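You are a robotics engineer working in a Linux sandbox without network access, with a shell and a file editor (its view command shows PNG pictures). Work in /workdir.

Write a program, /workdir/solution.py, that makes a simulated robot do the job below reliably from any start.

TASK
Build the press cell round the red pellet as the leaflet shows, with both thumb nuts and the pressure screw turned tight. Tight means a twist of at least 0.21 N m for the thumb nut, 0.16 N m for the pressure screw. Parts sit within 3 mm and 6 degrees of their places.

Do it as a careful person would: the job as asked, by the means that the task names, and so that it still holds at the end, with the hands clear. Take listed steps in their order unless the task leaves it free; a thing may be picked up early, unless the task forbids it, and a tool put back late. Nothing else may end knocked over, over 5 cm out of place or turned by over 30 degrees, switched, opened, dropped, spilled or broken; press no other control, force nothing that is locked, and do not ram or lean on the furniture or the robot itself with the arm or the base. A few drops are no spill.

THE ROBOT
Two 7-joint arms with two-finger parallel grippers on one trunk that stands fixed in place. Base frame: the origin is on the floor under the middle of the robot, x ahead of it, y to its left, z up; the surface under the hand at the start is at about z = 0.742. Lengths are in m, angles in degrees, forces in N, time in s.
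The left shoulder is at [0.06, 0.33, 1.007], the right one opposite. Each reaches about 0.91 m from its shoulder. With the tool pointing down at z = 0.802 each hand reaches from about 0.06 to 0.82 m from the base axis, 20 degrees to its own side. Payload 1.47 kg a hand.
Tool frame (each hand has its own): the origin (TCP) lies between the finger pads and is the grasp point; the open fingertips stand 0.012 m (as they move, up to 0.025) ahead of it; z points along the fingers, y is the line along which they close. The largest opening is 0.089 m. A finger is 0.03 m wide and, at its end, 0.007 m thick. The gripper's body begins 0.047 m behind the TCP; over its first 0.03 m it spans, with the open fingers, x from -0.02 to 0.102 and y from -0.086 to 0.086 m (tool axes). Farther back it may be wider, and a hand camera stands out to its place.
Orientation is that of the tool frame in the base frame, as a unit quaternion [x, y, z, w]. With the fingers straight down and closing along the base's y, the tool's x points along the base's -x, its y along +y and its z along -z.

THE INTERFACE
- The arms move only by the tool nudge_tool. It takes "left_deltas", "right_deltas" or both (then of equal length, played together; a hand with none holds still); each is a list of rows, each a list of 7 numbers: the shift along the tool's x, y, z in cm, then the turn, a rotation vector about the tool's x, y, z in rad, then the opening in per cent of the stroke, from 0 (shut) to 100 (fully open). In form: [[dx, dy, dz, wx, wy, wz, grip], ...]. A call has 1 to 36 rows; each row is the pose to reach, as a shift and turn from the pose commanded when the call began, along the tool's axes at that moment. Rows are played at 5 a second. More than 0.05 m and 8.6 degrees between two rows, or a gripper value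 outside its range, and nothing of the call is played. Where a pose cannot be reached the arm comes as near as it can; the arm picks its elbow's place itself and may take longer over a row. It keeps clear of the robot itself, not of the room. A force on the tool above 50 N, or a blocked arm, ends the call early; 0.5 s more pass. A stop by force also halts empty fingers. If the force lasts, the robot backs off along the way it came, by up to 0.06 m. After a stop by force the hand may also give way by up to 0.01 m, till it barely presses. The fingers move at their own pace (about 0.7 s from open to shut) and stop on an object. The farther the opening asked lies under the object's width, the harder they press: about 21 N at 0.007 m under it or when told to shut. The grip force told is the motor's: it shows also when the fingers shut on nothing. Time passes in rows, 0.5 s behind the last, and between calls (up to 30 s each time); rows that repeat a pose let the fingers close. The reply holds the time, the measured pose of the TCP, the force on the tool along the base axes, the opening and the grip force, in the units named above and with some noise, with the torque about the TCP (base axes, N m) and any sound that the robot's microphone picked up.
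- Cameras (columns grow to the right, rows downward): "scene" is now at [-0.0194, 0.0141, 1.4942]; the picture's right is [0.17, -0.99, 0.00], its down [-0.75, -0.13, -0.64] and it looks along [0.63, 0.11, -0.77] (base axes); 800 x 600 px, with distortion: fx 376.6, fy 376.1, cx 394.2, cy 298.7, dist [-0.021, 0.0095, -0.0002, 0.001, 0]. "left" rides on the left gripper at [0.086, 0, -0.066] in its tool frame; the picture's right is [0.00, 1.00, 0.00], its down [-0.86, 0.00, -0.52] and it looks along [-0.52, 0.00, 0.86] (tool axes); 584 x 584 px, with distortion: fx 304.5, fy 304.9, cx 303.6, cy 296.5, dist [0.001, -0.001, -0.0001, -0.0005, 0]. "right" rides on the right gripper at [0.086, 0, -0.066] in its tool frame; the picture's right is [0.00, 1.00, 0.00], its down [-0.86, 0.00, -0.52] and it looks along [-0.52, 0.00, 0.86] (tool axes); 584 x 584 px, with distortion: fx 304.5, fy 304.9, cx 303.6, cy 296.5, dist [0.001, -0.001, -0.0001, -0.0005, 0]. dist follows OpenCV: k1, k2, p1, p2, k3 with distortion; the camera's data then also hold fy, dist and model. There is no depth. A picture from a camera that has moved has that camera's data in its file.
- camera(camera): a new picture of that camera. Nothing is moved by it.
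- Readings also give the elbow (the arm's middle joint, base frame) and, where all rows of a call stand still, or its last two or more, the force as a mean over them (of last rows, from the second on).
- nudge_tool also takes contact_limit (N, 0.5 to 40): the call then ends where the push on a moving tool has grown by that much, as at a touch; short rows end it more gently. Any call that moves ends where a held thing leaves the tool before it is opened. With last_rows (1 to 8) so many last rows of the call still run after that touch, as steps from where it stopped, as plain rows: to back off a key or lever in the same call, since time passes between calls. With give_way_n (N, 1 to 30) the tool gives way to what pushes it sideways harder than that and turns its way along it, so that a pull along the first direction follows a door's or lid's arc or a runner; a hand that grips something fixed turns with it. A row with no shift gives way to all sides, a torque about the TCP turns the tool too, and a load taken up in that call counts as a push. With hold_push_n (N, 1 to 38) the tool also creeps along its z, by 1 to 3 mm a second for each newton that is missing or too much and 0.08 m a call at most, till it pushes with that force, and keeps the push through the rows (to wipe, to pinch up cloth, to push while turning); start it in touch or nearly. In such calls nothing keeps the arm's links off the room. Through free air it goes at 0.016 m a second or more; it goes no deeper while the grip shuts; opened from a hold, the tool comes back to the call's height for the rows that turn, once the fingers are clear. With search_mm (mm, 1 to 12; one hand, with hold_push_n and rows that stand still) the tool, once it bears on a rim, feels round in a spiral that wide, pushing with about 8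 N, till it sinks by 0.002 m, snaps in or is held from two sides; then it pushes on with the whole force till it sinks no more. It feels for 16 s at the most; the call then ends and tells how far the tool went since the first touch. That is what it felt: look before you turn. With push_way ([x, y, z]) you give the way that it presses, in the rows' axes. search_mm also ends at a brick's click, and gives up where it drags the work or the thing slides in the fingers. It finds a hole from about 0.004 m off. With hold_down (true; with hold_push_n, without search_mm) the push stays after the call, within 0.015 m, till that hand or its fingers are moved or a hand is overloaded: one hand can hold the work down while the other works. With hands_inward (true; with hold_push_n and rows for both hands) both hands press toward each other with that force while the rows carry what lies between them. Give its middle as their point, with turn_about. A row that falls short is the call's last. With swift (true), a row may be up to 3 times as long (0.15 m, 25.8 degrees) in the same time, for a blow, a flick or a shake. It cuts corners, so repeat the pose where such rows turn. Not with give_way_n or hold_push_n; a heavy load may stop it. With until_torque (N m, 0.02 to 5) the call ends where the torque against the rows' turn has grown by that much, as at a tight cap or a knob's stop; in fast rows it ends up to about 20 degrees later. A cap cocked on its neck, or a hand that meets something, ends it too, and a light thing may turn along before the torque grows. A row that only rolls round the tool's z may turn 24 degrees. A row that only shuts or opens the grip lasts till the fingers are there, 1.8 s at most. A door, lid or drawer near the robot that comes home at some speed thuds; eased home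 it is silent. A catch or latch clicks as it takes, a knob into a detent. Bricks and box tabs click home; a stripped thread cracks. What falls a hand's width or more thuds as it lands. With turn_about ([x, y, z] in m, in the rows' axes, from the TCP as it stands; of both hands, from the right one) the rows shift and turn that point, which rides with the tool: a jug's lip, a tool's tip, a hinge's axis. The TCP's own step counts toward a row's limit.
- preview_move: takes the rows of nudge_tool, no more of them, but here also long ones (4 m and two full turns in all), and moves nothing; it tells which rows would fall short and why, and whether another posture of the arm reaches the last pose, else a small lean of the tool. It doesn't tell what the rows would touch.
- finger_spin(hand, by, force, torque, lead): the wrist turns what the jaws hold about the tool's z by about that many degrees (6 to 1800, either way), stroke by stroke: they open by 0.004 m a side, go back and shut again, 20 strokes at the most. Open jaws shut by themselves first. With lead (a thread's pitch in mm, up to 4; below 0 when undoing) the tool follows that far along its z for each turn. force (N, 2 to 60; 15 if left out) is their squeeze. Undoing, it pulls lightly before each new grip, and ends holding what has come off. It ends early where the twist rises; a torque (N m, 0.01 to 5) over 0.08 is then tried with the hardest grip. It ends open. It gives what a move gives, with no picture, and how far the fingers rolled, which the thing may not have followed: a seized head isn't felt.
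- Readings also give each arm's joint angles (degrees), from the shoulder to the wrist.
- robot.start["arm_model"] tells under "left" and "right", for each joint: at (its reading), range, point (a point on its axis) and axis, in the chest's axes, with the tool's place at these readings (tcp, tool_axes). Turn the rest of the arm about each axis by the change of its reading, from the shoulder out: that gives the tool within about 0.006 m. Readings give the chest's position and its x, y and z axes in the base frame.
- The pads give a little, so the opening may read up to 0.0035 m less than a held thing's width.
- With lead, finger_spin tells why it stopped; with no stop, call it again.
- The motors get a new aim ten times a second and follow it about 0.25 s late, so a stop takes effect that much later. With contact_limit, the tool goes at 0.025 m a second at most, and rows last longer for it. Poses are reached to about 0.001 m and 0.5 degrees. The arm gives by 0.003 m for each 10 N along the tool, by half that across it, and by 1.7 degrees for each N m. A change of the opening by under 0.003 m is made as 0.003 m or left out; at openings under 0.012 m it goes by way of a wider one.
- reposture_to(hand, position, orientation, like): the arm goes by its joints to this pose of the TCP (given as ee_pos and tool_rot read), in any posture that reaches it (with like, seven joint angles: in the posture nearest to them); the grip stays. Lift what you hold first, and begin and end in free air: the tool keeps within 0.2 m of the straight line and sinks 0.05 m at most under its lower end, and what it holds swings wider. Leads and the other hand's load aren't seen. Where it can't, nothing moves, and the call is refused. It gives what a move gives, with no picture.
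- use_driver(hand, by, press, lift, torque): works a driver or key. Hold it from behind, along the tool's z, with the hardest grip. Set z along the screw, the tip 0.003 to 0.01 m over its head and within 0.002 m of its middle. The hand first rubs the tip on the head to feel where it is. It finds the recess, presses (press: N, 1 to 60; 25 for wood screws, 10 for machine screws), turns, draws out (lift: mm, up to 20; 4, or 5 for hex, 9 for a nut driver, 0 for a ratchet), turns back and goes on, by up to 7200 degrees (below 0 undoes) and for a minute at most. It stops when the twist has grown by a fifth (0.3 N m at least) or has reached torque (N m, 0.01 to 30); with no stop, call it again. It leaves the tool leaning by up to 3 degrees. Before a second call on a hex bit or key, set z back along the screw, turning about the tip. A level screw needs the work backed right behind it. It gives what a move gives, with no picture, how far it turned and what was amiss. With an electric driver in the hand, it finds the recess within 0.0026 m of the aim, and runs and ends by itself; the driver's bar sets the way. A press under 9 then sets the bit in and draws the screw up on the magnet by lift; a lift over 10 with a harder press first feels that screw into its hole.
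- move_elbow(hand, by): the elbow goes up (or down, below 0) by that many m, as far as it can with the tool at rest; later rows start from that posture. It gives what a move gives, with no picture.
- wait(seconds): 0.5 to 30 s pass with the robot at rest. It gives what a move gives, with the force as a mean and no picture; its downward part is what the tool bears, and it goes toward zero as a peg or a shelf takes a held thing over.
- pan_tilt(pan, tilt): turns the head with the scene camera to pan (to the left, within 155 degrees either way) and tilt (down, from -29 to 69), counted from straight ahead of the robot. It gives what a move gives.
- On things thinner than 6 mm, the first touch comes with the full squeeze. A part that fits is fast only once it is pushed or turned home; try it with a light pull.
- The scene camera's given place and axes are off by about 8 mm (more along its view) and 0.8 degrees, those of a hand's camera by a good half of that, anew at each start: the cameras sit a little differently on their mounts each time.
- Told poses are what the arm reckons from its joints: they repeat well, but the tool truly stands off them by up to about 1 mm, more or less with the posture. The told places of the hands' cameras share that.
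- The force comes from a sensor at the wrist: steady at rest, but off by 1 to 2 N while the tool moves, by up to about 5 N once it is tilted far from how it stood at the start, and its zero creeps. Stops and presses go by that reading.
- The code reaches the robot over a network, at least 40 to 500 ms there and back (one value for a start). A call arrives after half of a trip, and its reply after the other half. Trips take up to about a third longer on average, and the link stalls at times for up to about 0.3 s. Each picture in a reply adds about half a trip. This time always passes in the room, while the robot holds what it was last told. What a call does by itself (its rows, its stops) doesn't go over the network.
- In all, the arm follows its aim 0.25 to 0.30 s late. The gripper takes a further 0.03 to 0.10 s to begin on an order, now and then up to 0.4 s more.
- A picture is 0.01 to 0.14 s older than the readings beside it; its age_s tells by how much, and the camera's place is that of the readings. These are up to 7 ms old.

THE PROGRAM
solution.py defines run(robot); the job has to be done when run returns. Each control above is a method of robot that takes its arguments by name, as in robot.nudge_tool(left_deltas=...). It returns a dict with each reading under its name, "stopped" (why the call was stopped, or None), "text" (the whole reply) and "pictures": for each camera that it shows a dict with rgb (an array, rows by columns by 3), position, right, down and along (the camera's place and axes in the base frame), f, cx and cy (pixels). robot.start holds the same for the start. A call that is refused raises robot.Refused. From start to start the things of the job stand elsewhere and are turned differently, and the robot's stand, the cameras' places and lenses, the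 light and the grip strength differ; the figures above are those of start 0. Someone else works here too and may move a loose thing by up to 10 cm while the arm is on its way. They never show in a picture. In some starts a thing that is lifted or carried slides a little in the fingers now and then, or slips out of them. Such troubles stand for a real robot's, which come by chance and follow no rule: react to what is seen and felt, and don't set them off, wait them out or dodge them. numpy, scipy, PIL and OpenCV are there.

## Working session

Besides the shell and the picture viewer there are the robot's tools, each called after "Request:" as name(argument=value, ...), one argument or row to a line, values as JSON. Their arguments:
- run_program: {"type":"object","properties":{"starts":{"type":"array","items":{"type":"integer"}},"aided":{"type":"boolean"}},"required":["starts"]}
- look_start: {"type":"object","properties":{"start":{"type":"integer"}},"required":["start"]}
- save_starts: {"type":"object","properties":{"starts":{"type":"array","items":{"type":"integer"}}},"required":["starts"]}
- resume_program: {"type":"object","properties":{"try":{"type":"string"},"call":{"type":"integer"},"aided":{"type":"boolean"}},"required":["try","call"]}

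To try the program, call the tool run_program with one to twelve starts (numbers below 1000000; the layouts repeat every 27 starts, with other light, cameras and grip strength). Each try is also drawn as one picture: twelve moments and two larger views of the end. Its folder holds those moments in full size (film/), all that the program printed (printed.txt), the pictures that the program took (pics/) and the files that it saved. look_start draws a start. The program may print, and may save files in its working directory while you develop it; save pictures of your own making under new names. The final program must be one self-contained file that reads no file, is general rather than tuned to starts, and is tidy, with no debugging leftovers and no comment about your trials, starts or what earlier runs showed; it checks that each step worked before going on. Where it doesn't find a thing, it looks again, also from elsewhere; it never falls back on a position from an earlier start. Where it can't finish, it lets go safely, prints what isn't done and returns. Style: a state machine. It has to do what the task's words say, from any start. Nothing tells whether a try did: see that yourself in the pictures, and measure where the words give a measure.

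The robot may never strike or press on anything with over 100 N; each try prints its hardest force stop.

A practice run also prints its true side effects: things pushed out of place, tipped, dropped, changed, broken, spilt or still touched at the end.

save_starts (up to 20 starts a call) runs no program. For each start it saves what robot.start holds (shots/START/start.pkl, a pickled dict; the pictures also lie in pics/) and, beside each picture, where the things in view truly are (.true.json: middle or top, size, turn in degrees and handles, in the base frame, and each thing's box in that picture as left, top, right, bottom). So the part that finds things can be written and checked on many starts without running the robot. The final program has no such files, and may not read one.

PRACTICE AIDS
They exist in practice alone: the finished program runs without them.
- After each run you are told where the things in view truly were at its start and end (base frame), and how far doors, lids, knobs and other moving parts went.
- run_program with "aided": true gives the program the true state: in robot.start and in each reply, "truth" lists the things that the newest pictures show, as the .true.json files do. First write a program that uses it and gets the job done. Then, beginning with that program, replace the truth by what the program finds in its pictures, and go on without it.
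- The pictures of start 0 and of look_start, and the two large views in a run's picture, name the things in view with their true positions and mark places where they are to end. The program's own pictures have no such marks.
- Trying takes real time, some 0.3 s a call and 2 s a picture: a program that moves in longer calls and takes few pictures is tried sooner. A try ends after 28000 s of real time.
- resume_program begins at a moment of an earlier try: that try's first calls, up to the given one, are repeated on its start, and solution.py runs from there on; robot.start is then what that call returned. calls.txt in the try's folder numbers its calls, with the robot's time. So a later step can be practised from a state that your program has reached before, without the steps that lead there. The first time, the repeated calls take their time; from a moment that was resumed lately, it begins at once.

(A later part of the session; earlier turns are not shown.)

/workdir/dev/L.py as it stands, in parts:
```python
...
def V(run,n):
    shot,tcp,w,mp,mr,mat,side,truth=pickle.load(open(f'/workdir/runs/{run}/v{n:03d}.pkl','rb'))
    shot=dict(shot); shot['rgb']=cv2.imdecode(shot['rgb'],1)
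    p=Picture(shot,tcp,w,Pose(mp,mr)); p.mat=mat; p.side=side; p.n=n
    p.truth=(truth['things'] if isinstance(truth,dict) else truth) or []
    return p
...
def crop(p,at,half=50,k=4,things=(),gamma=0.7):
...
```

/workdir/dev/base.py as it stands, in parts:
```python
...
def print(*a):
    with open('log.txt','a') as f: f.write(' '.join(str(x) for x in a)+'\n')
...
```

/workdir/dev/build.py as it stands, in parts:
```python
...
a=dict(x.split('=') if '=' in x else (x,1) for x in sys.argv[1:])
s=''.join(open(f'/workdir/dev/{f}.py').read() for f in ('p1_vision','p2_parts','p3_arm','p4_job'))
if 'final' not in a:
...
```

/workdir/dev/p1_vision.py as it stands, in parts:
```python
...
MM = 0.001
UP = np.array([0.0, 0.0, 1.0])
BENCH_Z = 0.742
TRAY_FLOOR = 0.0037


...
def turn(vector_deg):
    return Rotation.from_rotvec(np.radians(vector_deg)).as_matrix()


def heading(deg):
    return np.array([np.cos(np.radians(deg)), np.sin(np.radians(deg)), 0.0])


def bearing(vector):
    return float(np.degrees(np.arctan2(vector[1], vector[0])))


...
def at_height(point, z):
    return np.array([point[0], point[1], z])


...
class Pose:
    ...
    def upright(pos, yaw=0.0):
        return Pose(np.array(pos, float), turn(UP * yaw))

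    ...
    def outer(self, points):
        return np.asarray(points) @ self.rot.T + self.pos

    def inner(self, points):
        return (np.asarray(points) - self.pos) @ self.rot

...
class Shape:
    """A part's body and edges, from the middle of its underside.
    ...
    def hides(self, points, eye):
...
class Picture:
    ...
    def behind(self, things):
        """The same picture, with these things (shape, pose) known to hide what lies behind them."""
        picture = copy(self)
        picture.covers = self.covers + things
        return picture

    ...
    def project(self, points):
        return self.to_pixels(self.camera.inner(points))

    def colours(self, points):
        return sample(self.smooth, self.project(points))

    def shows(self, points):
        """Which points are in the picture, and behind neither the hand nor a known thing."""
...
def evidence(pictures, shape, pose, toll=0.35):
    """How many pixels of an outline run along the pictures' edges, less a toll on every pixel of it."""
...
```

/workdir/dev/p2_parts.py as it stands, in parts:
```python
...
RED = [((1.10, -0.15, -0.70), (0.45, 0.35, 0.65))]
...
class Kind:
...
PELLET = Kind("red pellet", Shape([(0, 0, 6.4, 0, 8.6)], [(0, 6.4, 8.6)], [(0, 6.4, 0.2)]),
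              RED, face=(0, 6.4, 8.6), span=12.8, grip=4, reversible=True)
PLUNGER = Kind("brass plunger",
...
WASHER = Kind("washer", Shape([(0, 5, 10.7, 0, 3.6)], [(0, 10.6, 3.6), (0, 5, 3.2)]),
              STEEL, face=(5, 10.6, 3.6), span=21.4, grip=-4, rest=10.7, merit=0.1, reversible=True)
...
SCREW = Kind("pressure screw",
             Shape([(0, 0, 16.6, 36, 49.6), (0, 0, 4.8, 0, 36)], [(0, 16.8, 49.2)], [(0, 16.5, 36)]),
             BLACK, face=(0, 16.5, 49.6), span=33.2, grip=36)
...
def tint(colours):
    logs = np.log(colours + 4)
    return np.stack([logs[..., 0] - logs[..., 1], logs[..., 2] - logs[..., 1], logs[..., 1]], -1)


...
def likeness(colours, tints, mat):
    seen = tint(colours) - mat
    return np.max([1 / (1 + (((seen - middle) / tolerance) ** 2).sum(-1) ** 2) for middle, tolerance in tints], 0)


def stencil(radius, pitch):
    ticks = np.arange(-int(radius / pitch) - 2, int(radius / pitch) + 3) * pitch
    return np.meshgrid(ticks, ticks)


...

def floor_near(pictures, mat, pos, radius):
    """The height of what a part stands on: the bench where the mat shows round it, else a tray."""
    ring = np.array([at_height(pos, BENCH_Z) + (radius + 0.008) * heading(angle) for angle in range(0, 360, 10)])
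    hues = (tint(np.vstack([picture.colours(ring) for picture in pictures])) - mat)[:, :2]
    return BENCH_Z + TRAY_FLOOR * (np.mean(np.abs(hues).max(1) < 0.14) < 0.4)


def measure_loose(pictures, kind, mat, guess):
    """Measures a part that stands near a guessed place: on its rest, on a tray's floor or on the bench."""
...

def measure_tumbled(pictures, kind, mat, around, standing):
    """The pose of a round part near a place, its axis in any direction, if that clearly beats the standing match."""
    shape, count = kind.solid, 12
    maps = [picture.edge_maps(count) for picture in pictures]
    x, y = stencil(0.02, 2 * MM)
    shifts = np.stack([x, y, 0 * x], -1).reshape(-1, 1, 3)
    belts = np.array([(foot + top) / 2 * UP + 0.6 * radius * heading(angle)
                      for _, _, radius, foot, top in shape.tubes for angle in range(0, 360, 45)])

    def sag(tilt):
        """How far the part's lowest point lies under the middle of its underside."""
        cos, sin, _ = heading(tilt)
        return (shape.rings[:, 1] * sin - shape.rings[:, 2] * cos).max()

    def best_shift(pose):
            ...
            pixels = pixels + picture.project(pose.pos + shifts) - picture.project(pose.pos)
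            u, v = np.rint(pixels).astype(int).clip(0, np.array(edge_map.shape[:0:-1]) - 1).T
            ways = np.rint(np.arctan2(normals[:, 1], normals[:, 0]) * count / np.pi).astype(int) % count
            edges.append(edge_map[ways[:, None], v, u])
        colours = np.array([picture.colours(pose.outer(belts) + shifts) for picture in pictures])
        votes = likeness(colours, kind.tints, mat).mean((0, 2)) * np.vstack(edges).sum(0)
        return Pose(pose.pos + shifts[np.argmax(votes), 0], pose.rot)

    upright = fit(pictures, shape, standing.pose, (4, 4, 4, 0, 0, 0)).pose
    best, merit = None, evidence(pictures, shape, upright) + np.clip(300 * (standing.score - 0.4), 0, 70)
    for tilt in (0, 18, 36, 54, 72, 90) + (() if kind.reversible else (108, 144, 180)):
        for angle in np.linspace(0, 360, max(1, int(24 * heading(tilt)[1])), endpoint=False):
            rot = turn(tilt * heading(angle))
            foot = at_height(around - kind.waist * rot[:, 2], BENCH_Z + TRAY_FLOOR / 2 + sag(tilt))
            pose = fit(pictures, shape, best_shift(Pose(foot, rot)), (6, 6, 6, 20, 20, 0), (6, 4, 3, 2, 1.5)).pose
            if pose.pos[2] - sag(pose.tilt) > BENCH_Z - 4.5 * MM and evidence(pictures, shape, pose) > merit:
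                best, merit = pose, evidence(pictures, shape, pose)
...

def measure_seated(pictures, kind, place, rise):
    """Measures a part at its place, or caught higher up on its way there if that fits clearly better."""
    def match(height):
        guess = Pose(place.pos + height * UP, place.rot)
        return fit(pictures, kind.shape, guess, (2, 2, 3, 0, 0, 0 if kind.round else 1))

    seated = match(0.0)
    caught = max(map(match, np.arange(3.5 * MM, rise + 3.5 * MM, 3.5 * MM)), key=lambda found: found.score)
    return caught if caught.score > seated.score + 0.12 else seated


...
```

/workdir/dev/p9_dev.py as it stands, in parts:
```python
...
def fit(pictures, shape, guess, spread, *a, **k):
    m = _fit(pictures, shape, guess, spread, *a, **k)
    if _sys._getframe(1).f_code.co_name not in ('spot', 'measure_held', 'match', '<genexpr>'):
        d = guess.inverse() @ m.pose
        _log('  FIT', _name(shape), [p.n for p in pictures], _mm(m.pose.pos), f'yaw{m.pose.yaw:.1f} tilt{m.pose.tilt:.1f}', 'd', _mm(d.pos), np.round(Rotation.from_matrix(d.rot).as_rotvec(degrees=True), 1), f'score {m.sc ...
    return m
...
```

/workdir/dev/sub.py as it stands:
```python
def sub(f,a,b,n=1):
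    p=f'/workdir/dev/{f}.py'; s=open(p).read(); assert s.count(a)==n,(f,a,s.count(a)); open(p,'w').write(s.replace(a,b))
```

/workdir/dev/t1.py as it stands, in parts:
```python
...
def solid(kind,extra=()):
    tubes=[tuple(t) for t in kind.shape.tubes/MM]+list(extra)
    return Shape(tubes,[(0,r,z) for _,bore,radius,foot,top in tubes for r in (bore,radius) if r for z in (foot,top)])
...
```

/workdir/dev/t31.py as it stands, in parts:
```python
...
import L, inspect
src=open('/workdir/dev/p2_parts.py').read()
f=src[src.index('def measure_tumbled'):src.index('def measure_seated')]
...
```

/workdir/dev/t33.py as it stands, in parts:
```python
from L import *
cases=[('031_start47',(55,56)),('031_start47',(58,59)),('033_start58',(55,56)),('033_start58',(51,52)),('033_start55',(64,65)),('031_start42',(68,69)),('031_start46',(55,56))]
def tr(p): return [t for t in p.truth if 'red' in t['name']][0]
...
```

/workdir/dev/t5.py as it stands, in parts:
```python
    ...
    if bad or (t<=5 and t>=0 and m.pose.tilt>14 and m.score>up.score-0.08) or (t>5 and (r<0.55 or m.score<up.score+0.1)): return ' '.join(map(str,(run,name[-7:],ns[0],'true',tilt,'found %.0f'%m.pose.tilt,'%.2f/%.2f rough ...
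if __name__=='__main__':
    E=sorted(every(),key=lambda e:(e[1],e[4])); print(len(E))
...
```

```bash
cd /workdir/dev && cat > t35.py <<'E'
from t5 import *
import L
src=open('/workdir/dev/p2_parts.py').read()
f=src[src.index('def measure_tumbled'):src.index('def measure_seated')]
f=f[:f.index("    upright = fit(")].replace('def measure_tumbled','def cands')+'''    out=[fit(pictures, shape, standing.pose, (4, 4, 4, 0, 0, 0)).pose]
    for tilt in (0, 18, 36, 54, 72, 90) + (() if kind.reversible else (108, 144, 180)):
        for angle in np.linspace(0, 360, max(1, int(24 * heading(tilt)[1])), endpoint=False):
            rot = turn(tilt * heading(angle))
            foot = at_height(around - kind.waist * rot[:, 2], BENCH_Z + TRAY_FLOOR / 2 + sag(tilt))
            pose = fit(pictures, shape, best_shift(Pose(foot, rot)), (6, 6, 6, 20, 20, 0), (6, 4, 3, 2, 1.5)).pose
            if pose.pos[2] - sag(pose.tilt) > BENCH_Z - 4.5 * MM: out.append(pose)
    return out
'''
exec(f,L.__dict__); cands=L.cands
def cover(pictures,kind,mat,pose):
    x,y=stencil(kind.girth,0.4*MM); tot=0; ins=[]; allv=[]
    for p in pictures:
        c=pose.outer(kind.waist*UP); pts=c+0.15*(c-p.camera.pos)+np.stack([x,y,0*x],-1).reshape(-1,3)
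        h=kind.solid.hides(pose.inner(pts),pose.inner(p.camera.pos)); a=likeness(p.colours(pts),kind.tints,mat)
        tot+=(a[h]-0.5).sum()*0.16; ins.append(a[h].mean()); allv.append(np.minimum(a,h).sum()/np.maximum(a,h).sum())
    return tot,np.mean(ins),np.mean(allv)
C=[('034_start59',71,90),('034_start62',65,90),('034_start62',69,90),('034_start62',72,90),('034_start62',88,90),('031_start47',55,90),('031_start47',58,90),('033_start58',55,90),
 ('033_start55',58,0),('033_start55',61,0),('033_start55',67,0),('033_start55',70,0),('034_start59',63,0),('034_start60',59,0),('034_start61',59,0),('034_start62',80,0),('034_start60',119,-1),('034_start60',155,-1)]
def one(e):
    run,n,t=e; kind=PELLET
    ps=[V(run,n),V(run,n+1)]; mat=ps[0].mat; c=at_height(ps[1].tool.pos,BENCH_Z+kind.rest)
    up=measure_loose(ps,kind,mat,Pose.upright(c))
    P=cands(ps,kind,mat,c,up); ev=[evidence(ps,kind.solid,p) for p in P]; cv=np.array([cover(ps,kind,mat,p) for p in P])
    tl=[min(p.tilt,180-p.tilt) for p in P]; i=np.argmax(ev); j=np.argmax(cv[:,2]); lo=[k for k in range(len(P)) if tl[k]<10]
    return f'{run} {n} true {t} s{up.score:.2f} | ev up {ev[0]:.0f} best {ev[i]:.0f} tilt {tl[i]:.0f} iou {cv[i,2]:.2f} in {cv[i,1]:.2f} | iou up {cv[0,2]:.2f} {cv[lo,2].max() if lo else 0:.2f} best {cv[j,2]:.2f} tilt {tl[j]:.0f}'
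if __name__=='__main__':
    if len(sys.argv)>1: r,h=map(float,sys.argv[1:3]); PELLET.solid=Shape([(0,0,r,0,h)],[(0,r,0),(0,r,h)]); PELLET.waist=h/2000
    for l in Pool(2).imap(one,C): print(l)
E
python3 t35.py; echo; python3 t35.py 6.3 10
```

```text
034_start59 71 true 90 s0.50 | ev up 60 best 89 tilt 24 iou 0.49 in 0.63 | iou up 0.53 0.53 best 0.54 tilt 83
034_start62 65 true 90 s0.53 | ev up 53 best 71 tilt 31 iou 0.56 in 0.68 | iou up 0.58 0.58 best 0.60 tilt 40
034_start62 69 true 90 s0.50 | ev up 55 best 67 tilt 30 iou 0.43 in 0.52 | iou up 0.47 0.47 best 0.48 tilt 14
034_start62 72 true 90 s0.57 | ev up 67 best 71 tilt 7 iou 0.44 in 0.51 | iou up 0.44 0.44 best 0.45 tilt 33
034_start62 88 true 90 s0.50 | ev up 53 best 75 tilt 18 iou 0.42 in 0.51 | iou up 0.45 0.45 best 0.45 tilt 25
031_start47 55 true 90 s0.44 | ev up 56 best 91 tilt 87 iou 0.49 in 0.64 | iou up 0.52 0.52 best 0.53 tilt 29
031_start47 58 true 90 s0.41 | ev up 58 best 78 tilt 89 iou 0.47 in 0.64 | iou up 0.53 0.53 best 0.56 tilt 76
033_start58 55 true 90 s0.58 | ev up 76 best 81 tilt 24 iou 0.62 in 0.77 | iou up 0.58 0.58 best 0.68 tilt 68
033_start55 58 true 0 s0.36 | ev up 26 best 28 tilt 1 iou 0.32 in 0.39 | iou up 0.33 0.33 best 0.35 tilt 20
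033_start55 61 true 0 s0.45 | ev up 38 best 41 tilt 27 iou 0.42 in 0.56 | iou up 0.42 0.43 best 0.43 tilt 73
033_start55 67 true 0 s0.55 | ev up 59 best 60 tilt 1 iou 0.48 in 0.59 | iou up 0.48 0.49 best 0.50 tilt 82
033_start55 70 true 0 s0.35 | ev up 27 best 34 tilt 30 iou 0.35 in 0.44 | iou up 0.34 0.34 best 0.37 tilt 64
034_start59 63 true 0 s0.77 | ev up 108 best 110 tilt 3 iou 0.50 in 0.59 | iou up 0.50 0.51 best 0.52 tilt 22
034_start60 59 true 0 s0.73 | ev up 105 best 105 tilt 1 iou 0.58 in 0.70 | iou up 0.58 0.59 best 0.63 tilt 22
034_start61 59 true 0 s0.82 | ev up 114 best 116 tilt 3 iou 0.62 in 0.74 | iou up 0.62 0.62 best 0.65 tilt 26
034_start62 80 true 0 s0.76 | ev up 104 best 105 tilt 2 iou 0.47 in 0.57 | iou up 0.48 0.48 best 0.51 tilt 27
034_start60 119 true -1 s-0.13 | ev up -73 best 20 tilt 71 iou 0.27 in 0.37 | iou up 0.17 0.17 best 0.38 tilt 73
034_start60 155 true -1 s-0.23 | ev up -90 best 19 tilt 86 iou 0.09 in 0.10 | iou up 0.05 0.05 best 0.17 tilt 73

034_start59 71 true 90 s0.50 | ev up 55 best 82 tilt 17 iou 0.50 in 0.63 | iou up 0.52 0.52 best 0.54 tilt 86
034_start62 65 true 90 s0.53 | ev up 49 best 68 tilt 88 iou 0.60 in 0.73 | iou up 0.57 0.57 best 0.61 tilt 89
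034_start62 69 true 90 s0.50 | ev up 53 best 69 tilt 90 iou 0.47 in 0.57 | iou up 0.46 0.46 best 0.48 tilt 88
034_start62 72 true 90 s0.57 | ev up 65 best 71 tilt 85 iou 0.43 in 0.52 | iou up 0.45 0.45 best 0.45 tilt 4
034_start62 88 true 90 s0.50 | ev up 50 best 71 tilt 18 iou 0.42 in 0.51 | iou up 0.45 0.45 best 0.45 tilt 85
031_start47 55 true 90 s0.44 | ev up 58 best 100 tilt 88 iou 0.53 in 0.65 | iou up 0.52 0.52 best 0.53 tilt 87
031_start47 58 true 90 s0.41 | ev up 55 best 83 tilt 89 iou 0.54 in 0.67 | iou up 0.53 0.53 best 0.54 tilt 90
033_start58 55 true 90 s0.58 | ev up 72 best 77 tilt 10 iou 0.58 in 0.70 | iou up 0.58 0.58 best 0.68 tilt 88
033_start55 58 true 0 s0.36 | ev up 28 best 28 tilt 0 iou 0.32 in 0.39 | iou up 0.32 0.33 best 0.35 tilt 21
033_start55 61 true 0 s0.45 | ev up 37 best 38 tilt 2 iou 0.42 in 0.52 | iou up 0.43 0.43 best 0.43 tilt 3
033_start55 67 true 0 s0.55 | ev up 58 best 59 tilt 3 iou 0.48 in 0.59 | iou up 0.48 0.49 best 0.49 tilt 5
033_start55 70 true 0 s0.35 | ev up 26 best 34 tilt 8 iou 0.34 in 0.41 | iou up 0.34 0.35 best 0.38 tilt 66
034_start59 63 true 0 s0.77 | ev up 111 best 111 tilt 0 iou 0.50 in 0.58 | iou up 0.50 0.51 best 0.52 tilt 67
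034_start60 59 true 0 s0.73 | ev up 107 best 107 tilt 1 iou 0.57 in 0.69 | iou up 0.57 0.58 best 0.63 tilt 22
034_start61 59 true 0 s0.82 | ev up 113 best 115 tilt 4 iou 0.61 in 0.74 | iou up 0.61 0.62 best 0.64 tilt 14
034_start62 80 true 0 s0.76 | ev up 102 best 104 tilt 2 iou 0.46 in 0.56 | iou up 0.47 0.47 best 0.51 tilt 69
034_start60 119 true -1 s-0.13 | ev up -76 best 8 tilt 70 iou 0.27 in 0.34 | iou up 0.17 0.17 best 0.37 tilt 69
034_start60 155 true -1 s-0.23 | ev up -88 best 4 tilt 86 iou 0.08 in 0.10 | iou up 0.05 0.05 best 0.16 tilt 81
```

```bash
cd /workdir/dev && cat > t36.py <<'E'
from t35 import *
def mp(pictures,mat,around,r,h,thr):
    shape=Shape([(0,0,r+0.4,-0.4,h+0.4)],[(0,r,0)])
    x,y=stencil(0.022,0.5*MM); res=[]
    plan=at_height(around,BENCH_Z+0.007)+np.stack([x,y,0*x],-1)
    reds=[((tint(p.colours(plan))[...,0]-mat[0]-thr)/0.2+0.5).clip(0,1) for p in pictures]
    kx,ky=stencil(0.011,0.5*MM)
    for rot in [np.eye(3)]+[turn(90*heading(a)) for a in range(0,180,10)]:
        best=0
        for z in (0.004,0.006,0.008,0.010):
            c=at_height(around,BENCH_Z+z); pose=Pose(c-h/2*MM*rot[:,2],rot); tot=0
            for p,red in zip(pictures,reds):
                pts=at_height(around,BENCH_Z+0.007)+np.stack([kx,ky,0*kx],-1).reshape(-1,3); pts=pts+0.2*(pts-p.camera.pos)
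                m=shape.hides(pose.inner(pts),pose.inner(p.camera.pos)).reshape(kx.shape).astype(np.float32)
                inter=cv2.filter2D(red.astype(np.float32),-1,m,borderType=cv2.BORDER_CONSTANT); near=cv2.filter2D(red.astype(np.float32),-1,np.ones_like(m),borderType=cv2.BORDER_CONSTANT)
                tot=tot+inter/(near+m.sum()-inter)/len(pictures)
            best=max(best,tot.max())
        res.append(best)
    return res[0],max(res[1:]),10*np.argmax(res[1:])
def one(e):
    run,n,t=e; ps=[V(run,n),V(run,n+1)]; mat=ps[0].mat
    return f'{run} {n} true {t} '+' | '.join('%.2f %.2f %3d'%mp(ps,mat,ps[1].tool.pos,*a) for a in ((6.3,9.6,0.7),(6.3,9.6,0.8),(6.1,9.6,0.8),(6.5,10,0.6)))
if __name__=='__main__':
    for l in Pool(2).imap(one,C): print(l)
E
python3 t36.py
```

```text
034_start59 71 true 90 0.84 0.92 160 | 0.82 0.89  70 | 0.84 0.91 170 | 0.85 0.92 160
034_start62 65 true 90 0.79 0.91  80 | 0.76 0.89  80 | 0.79 0.91  80 | 0.79 0.92  80
034_start62 69 true 90 0.78 0.91  70 | 0.74 0.88  70 | 0.78 0.90  70 | 0.78 0.91  70
034_start62 72 true 90 0.82 0.90  70 | 0.78 0.88  70 | 0.82 0.90  70 | 0.81 0.90  80
034_start62 88 true 90 0.84 0.90  90 | 0.80 0.88  10 | 0.83 0.89  90 | 0.83 0.89  90
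031_start47 55 true 90 0.82 0.92  80 | 0.79 0.92  80 | 0.81 0.93  80 | 0.82 0.91  80
031_start47 58 true 90 0.82 0.94  80 | 0.79 0.93  80 | 0.81 0.93  80 | 0.81 0.93  80
033_start58 55 true 90 0.79 0.89  90 | 0.75 0.85  90 | 0.78 0.88  90 | 0.79 0.91  90
033_start55 58 true 0 0.56 0.55 140 | 0.52 0.52 130 | 0.54 0.52   0 | 0.56 0.56 130
033_start55 61 true 0 0.66 0.68 120 | 0.63 0.65 120 | 0.65 0.66 120 | 0.67 0.68 120
033_start55 67 true 0 0.80 0.82 100 | 0.75 0.80 100 | 0.78 0.81 100 | 0.79 0.78 120
033_start55 70 true 0 0.59 0.58 150 | 0.54 0.55 150 | 0.56 0.56 160 | 0.58 0.58 160
034_start59 63 true 0 0.90 0.87 160 | 0.86 0.86 100 | 0.89 0.87 170 | 0.90 0.87 160
034_start60 59 true 0 0.92 0.87  50 | 0.90 0.86   0 | 0.93 0.86  20 | 0.92 0.87  40
034_start61 59 true 0 0.92 0.87 170 | 0.89 0.86   0 | 0.92 0.87 170 | 0.91 0.87   0
034_start62 80 true 0 0.85 0.84 140 | 0.83 0.83 140 | 0.85 0.84 140 | 0.85 0.84 140
034_start60 119 true -1 0.39 0.41  50 | 0.35 0.37  50 | 0.35 0.38  50 | 0.43 0.46  60
034_start60 155 true -1 0.15 0.19 110 | 0.10 0.13 110 | 0.11 0.13 100 | 0.25 0.29 100
```

```bash
cd /workdir && for s in 60 61; do grep -v "FIT other" runs/034_start$s/log.txt | sed -n '/^FORCED drop red/,$p' | grep -E "contact_limit.*stopped" | head -4 | cut -c1-120; done; cd dev; python3 - <<'E'
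from sub import sub
P='p2_parts'
sub(P,'''              RED, face=(0, 6.4, 8.6), span=12.8, grip=4, reversible=True)''','''              RED, face=(0, 6.4, 8.6), span=12.8, grip=4, clarity=0.55, below=((0, 0, 6.4, -1.4, 0),), reversible=True)''')
s=open('p2_parts.py').read()
a=s.index("    upright = fit(pictures, shape, standing.pose"); b=s.index("def measure_seated")
s=s[:a]+'''    best, merit = None, evidence(pictures, shape, fit(pictures, shape, standing.pose, (4, 4, 4, 0, 0, 0)).pose)
    handicap = np.clip(300 * (standing.score - 0.4), 25, 70)  # a slight tilt always fits a little better than none
    for tilt in (0, 18, 36, 54, 72, 90) + (() if kind.reversible else (108, 144, 180)):
        for angle in np.linspace(0, 360, max(1, int(24 * heading(tilt)[1])), endpoint=False):
            rot = turn(tilt * heading(angle))
            foot = at_height(around - kind.waist * rot[:, 2], BENCH_Z + TRAY_FLOOR / 2 + sag(tilt))
            pose = fit(pictures, shape, best_shift(Pose(foot, rot)), (6, 6, 6, 20, 20, 0), (6, 4, 3, 2, 1.5)).pose
            worth = evidence(pictures, shape, pose) - handicap * (pose.tilt < 60)
            if pose.pos[2] - sag(pose.tilt) > BENCH_Z - 4.5 * MM and worth > merit:
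                best, merit = pose, worth
    return best if best and evidence(pictures, shape, best, kind.clarity) > 0 else None


'''+s[b:]
open('p2_parts.py','w').write(s)
sub(P,'''def floor_near(pictures, mat, pos, radius):
    """The height of what a part stands on: the bench where the mat shows round it, else a tray."""
    ring = np.array([at_height(pos, BENCH_Z) + (radius + 0.008) * heading(angle) for angle in range(0, 360, 10)])
    hues = (tint(np.vstack([picture.colours(ring) for picture in pictures])) - mat)[:, :2]
    return BENCH_Z + TRAY_FLOOR * (np.mean(np.abs(hues).max(1) < 0.14) < 0.4)
''','''def on_mat(picture, mat, points):
    return np.abs(tint(picture.colours(points)) - mat)[..., :2].max(-1) < 0.14


def floor_near(pictures, mat, pos, radius):
    """The height of what a part stands on: the bench where the mat shows round it, else a tray."""
    ring = np.array([at_height(pos, BENCH_Z) + (radius + 0.008) * heading(angle) for angle in range(0, 360, 10)])
    return BENCH_Z + TRAY_FLOOR * (np.mean([on_mat(picture, mat, ring) for picture in pictures]) < 0.4)


def rims_near(pictures, mat, pos):
    """Where the mat gives way to a tray's rim, or to some other thing, near a place."""
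    x, y = stencil(0.045, 1.5 * MM)
    plan = np.stack([pos[0] + x, pos[1] + y, np.full(x.shape, BENCH_Z + TRAY_RIM / 2)], -1)
    brush, free, taken = np.ones((3, 3), np.uint8), np.zeros(x.shape, bool), np.zeros(x.shape, bool)
    for picture in pictures:
        shown = cv2.erode(picture.shows(plan.reshape(-1, 3)).reshape(x.shape).astype(np.uint8), brush, iterations=2)
        bare = cv2.medianBlur(on_mat(picture, mat, plan).astype(np.uint8), 5)
        free, taken = free | (shown & bare > 0), taken | (shown > bare)
    border = taken & ~free & (cv2.dilate(free.astype(np.uint8), brush) > 0)
    return plan[border][::2]
''')
sub('p1_vision','TRAY_FLOOR = 0.0037\n','TRAY_FLOOR, TRAY_RIM = 0.0037, 0.011\n')
E
cat > t37.py <<'E'
from t35 import *
def one(e):
    run,n,t=e; kind=PELLET
    ps=[V(run,n),V(run,n+1)]; mat=ps[0].mat; c=at_height(ps[1].tool.pos,BENCH_Z+kind.rest)
    up=measure_loose(ps,kind,mat,Pose.upright(c)); m=measure_tumbled(ps,kind,mat,c,up)
    return f'{run} {n} true {t} s{up.score:.2f} '+(f'tilt {m.tilt:.0f} toward {bearing(m.rot[:,2])%180:.0f} ev {evidence(ps,kind.solid,m):.0f}' if m else 'none')
if __name__=='__main__':
    for l in Pool(2).imap(one,C): print(l)
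    ims=[]
    for run,n,kind in (('034_start60',56,PELLET),('034_start61',59,PELLET),('034_start62',65,PELLET),('034_start62',76,PELLET),('033_start55',58,PELLET),('033_start54',128,WASHER),('033_start57',154,SCREW),('033_start54',143,WASHER)):
        ps=[V(run,n),V(run,n+1)]; mat=ps[0].mat; c=at_height(ps[1].tool.pos,BENCH_Z+kind.rest)
        up=measure_loose(ps,kind,mat,Pose.upright(c)); m=measure_tumbled(ps,kind,mat,c,up) or up.pose
        R=rims_near([p.behind([(kind.solid,m)]) for p in ps],mat,m.pos)
        p=ps[1]; im=crop(p,c,95,2)[::-1,::-1].copy(); u=np.round(p.project(c))
        for r in R:
            for z,col in ((BENCH_Z+TRAY_RIM,(255,0,255)),): cv2.circle(im,tuple(np.round((p.project(at_height(r,z))-u+95)*2).astype(int).tolist()),1,col,-1)
        ims.append(im); print(len(R))
    cv2.imwrite('/tmp/a.png',np.vstack([np.hstack(ims[:4]),np.hstack(ims[4:])]))
E
python3 t37.py
```

```text
    c215 t369 l 8 {'contact_limit': 3.0} [651.9 114.  778.8] yaw70.0 [-0.   0.4] F [-0.7, -0.3, 0.7] Mz 0.0 w 24.4 0.1 j
    c228 t393 l 8 {'contact_limit': 3.0} [652.8 112.9 778.8] yaw150.7 [ 0. -0.] F [-0.6, -0.4, 0.8] Mz 0.01 w 18.4 0.0 j
    c240 t419 l 8 {'contact_limit': 3.0} [651.5 113.4 778.9] yaw21.7 [ 0. -0.] F [-0.7, 0.0, 1.2] Mz 0.0 w 18.4 0.1 j  s
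    c381 t688 l 14 {'contact_limit': 3.0} [626.5 581.1 771.3] yaw-98.9 [-9.4  1.5] F [0.0, -0.3, 1.1] Mz 0.01 w 24.4 0.0
    c225 t408 l 8 {'contact_limit': 3.0} [619.4 141.9 778.6] yaw89.4 [0.3 0.2] F [-0.4, -0.1, 0.9] Mz 0.01 w 25.2 0.1 j 
    c238 t433 l 8 {'contact_limit': 3.0} [618.9 142.9 778.8] yaw11.4 [-0.1 -0.2] F [-0.3, 0.1, 0.7] Mz 0.02 w 18.4 0.0 j
    c252 t458 l 8 {'contact_limit': 3.0} [618.7 141.2 778.8] yaw143.3 [ 0.4 -0.1] F [-0.7, 0.0, 0.7] Mz 0.01 w 18.7 0.1 
    c436 t822 l 14 {'contact_limit': 3.0} [618.5 141.6 779. ] yaw-129.9 [-0.1  0.3] F [-0.3, 0.2, 0.4] Mz 0.03 w 18.7 0.Traceback (most recent call last):
  File "/workdir/dev/t37.py", line 1, in <module>
    from t35 import *
  File "/workdir/dev/t35.py", line 5, in <module>
    f=f[:f.index("    upright = fit(")].replace('def measure_tumbled','def cands')+'''    out=[fit(pictures, shape, standing.pose, (4, 4, 4, 0, 0, 0)).pose]
         ~~~~~~~^^^^^^^^^^^^^^^^^^^^^^
ValueError: substring not found
```

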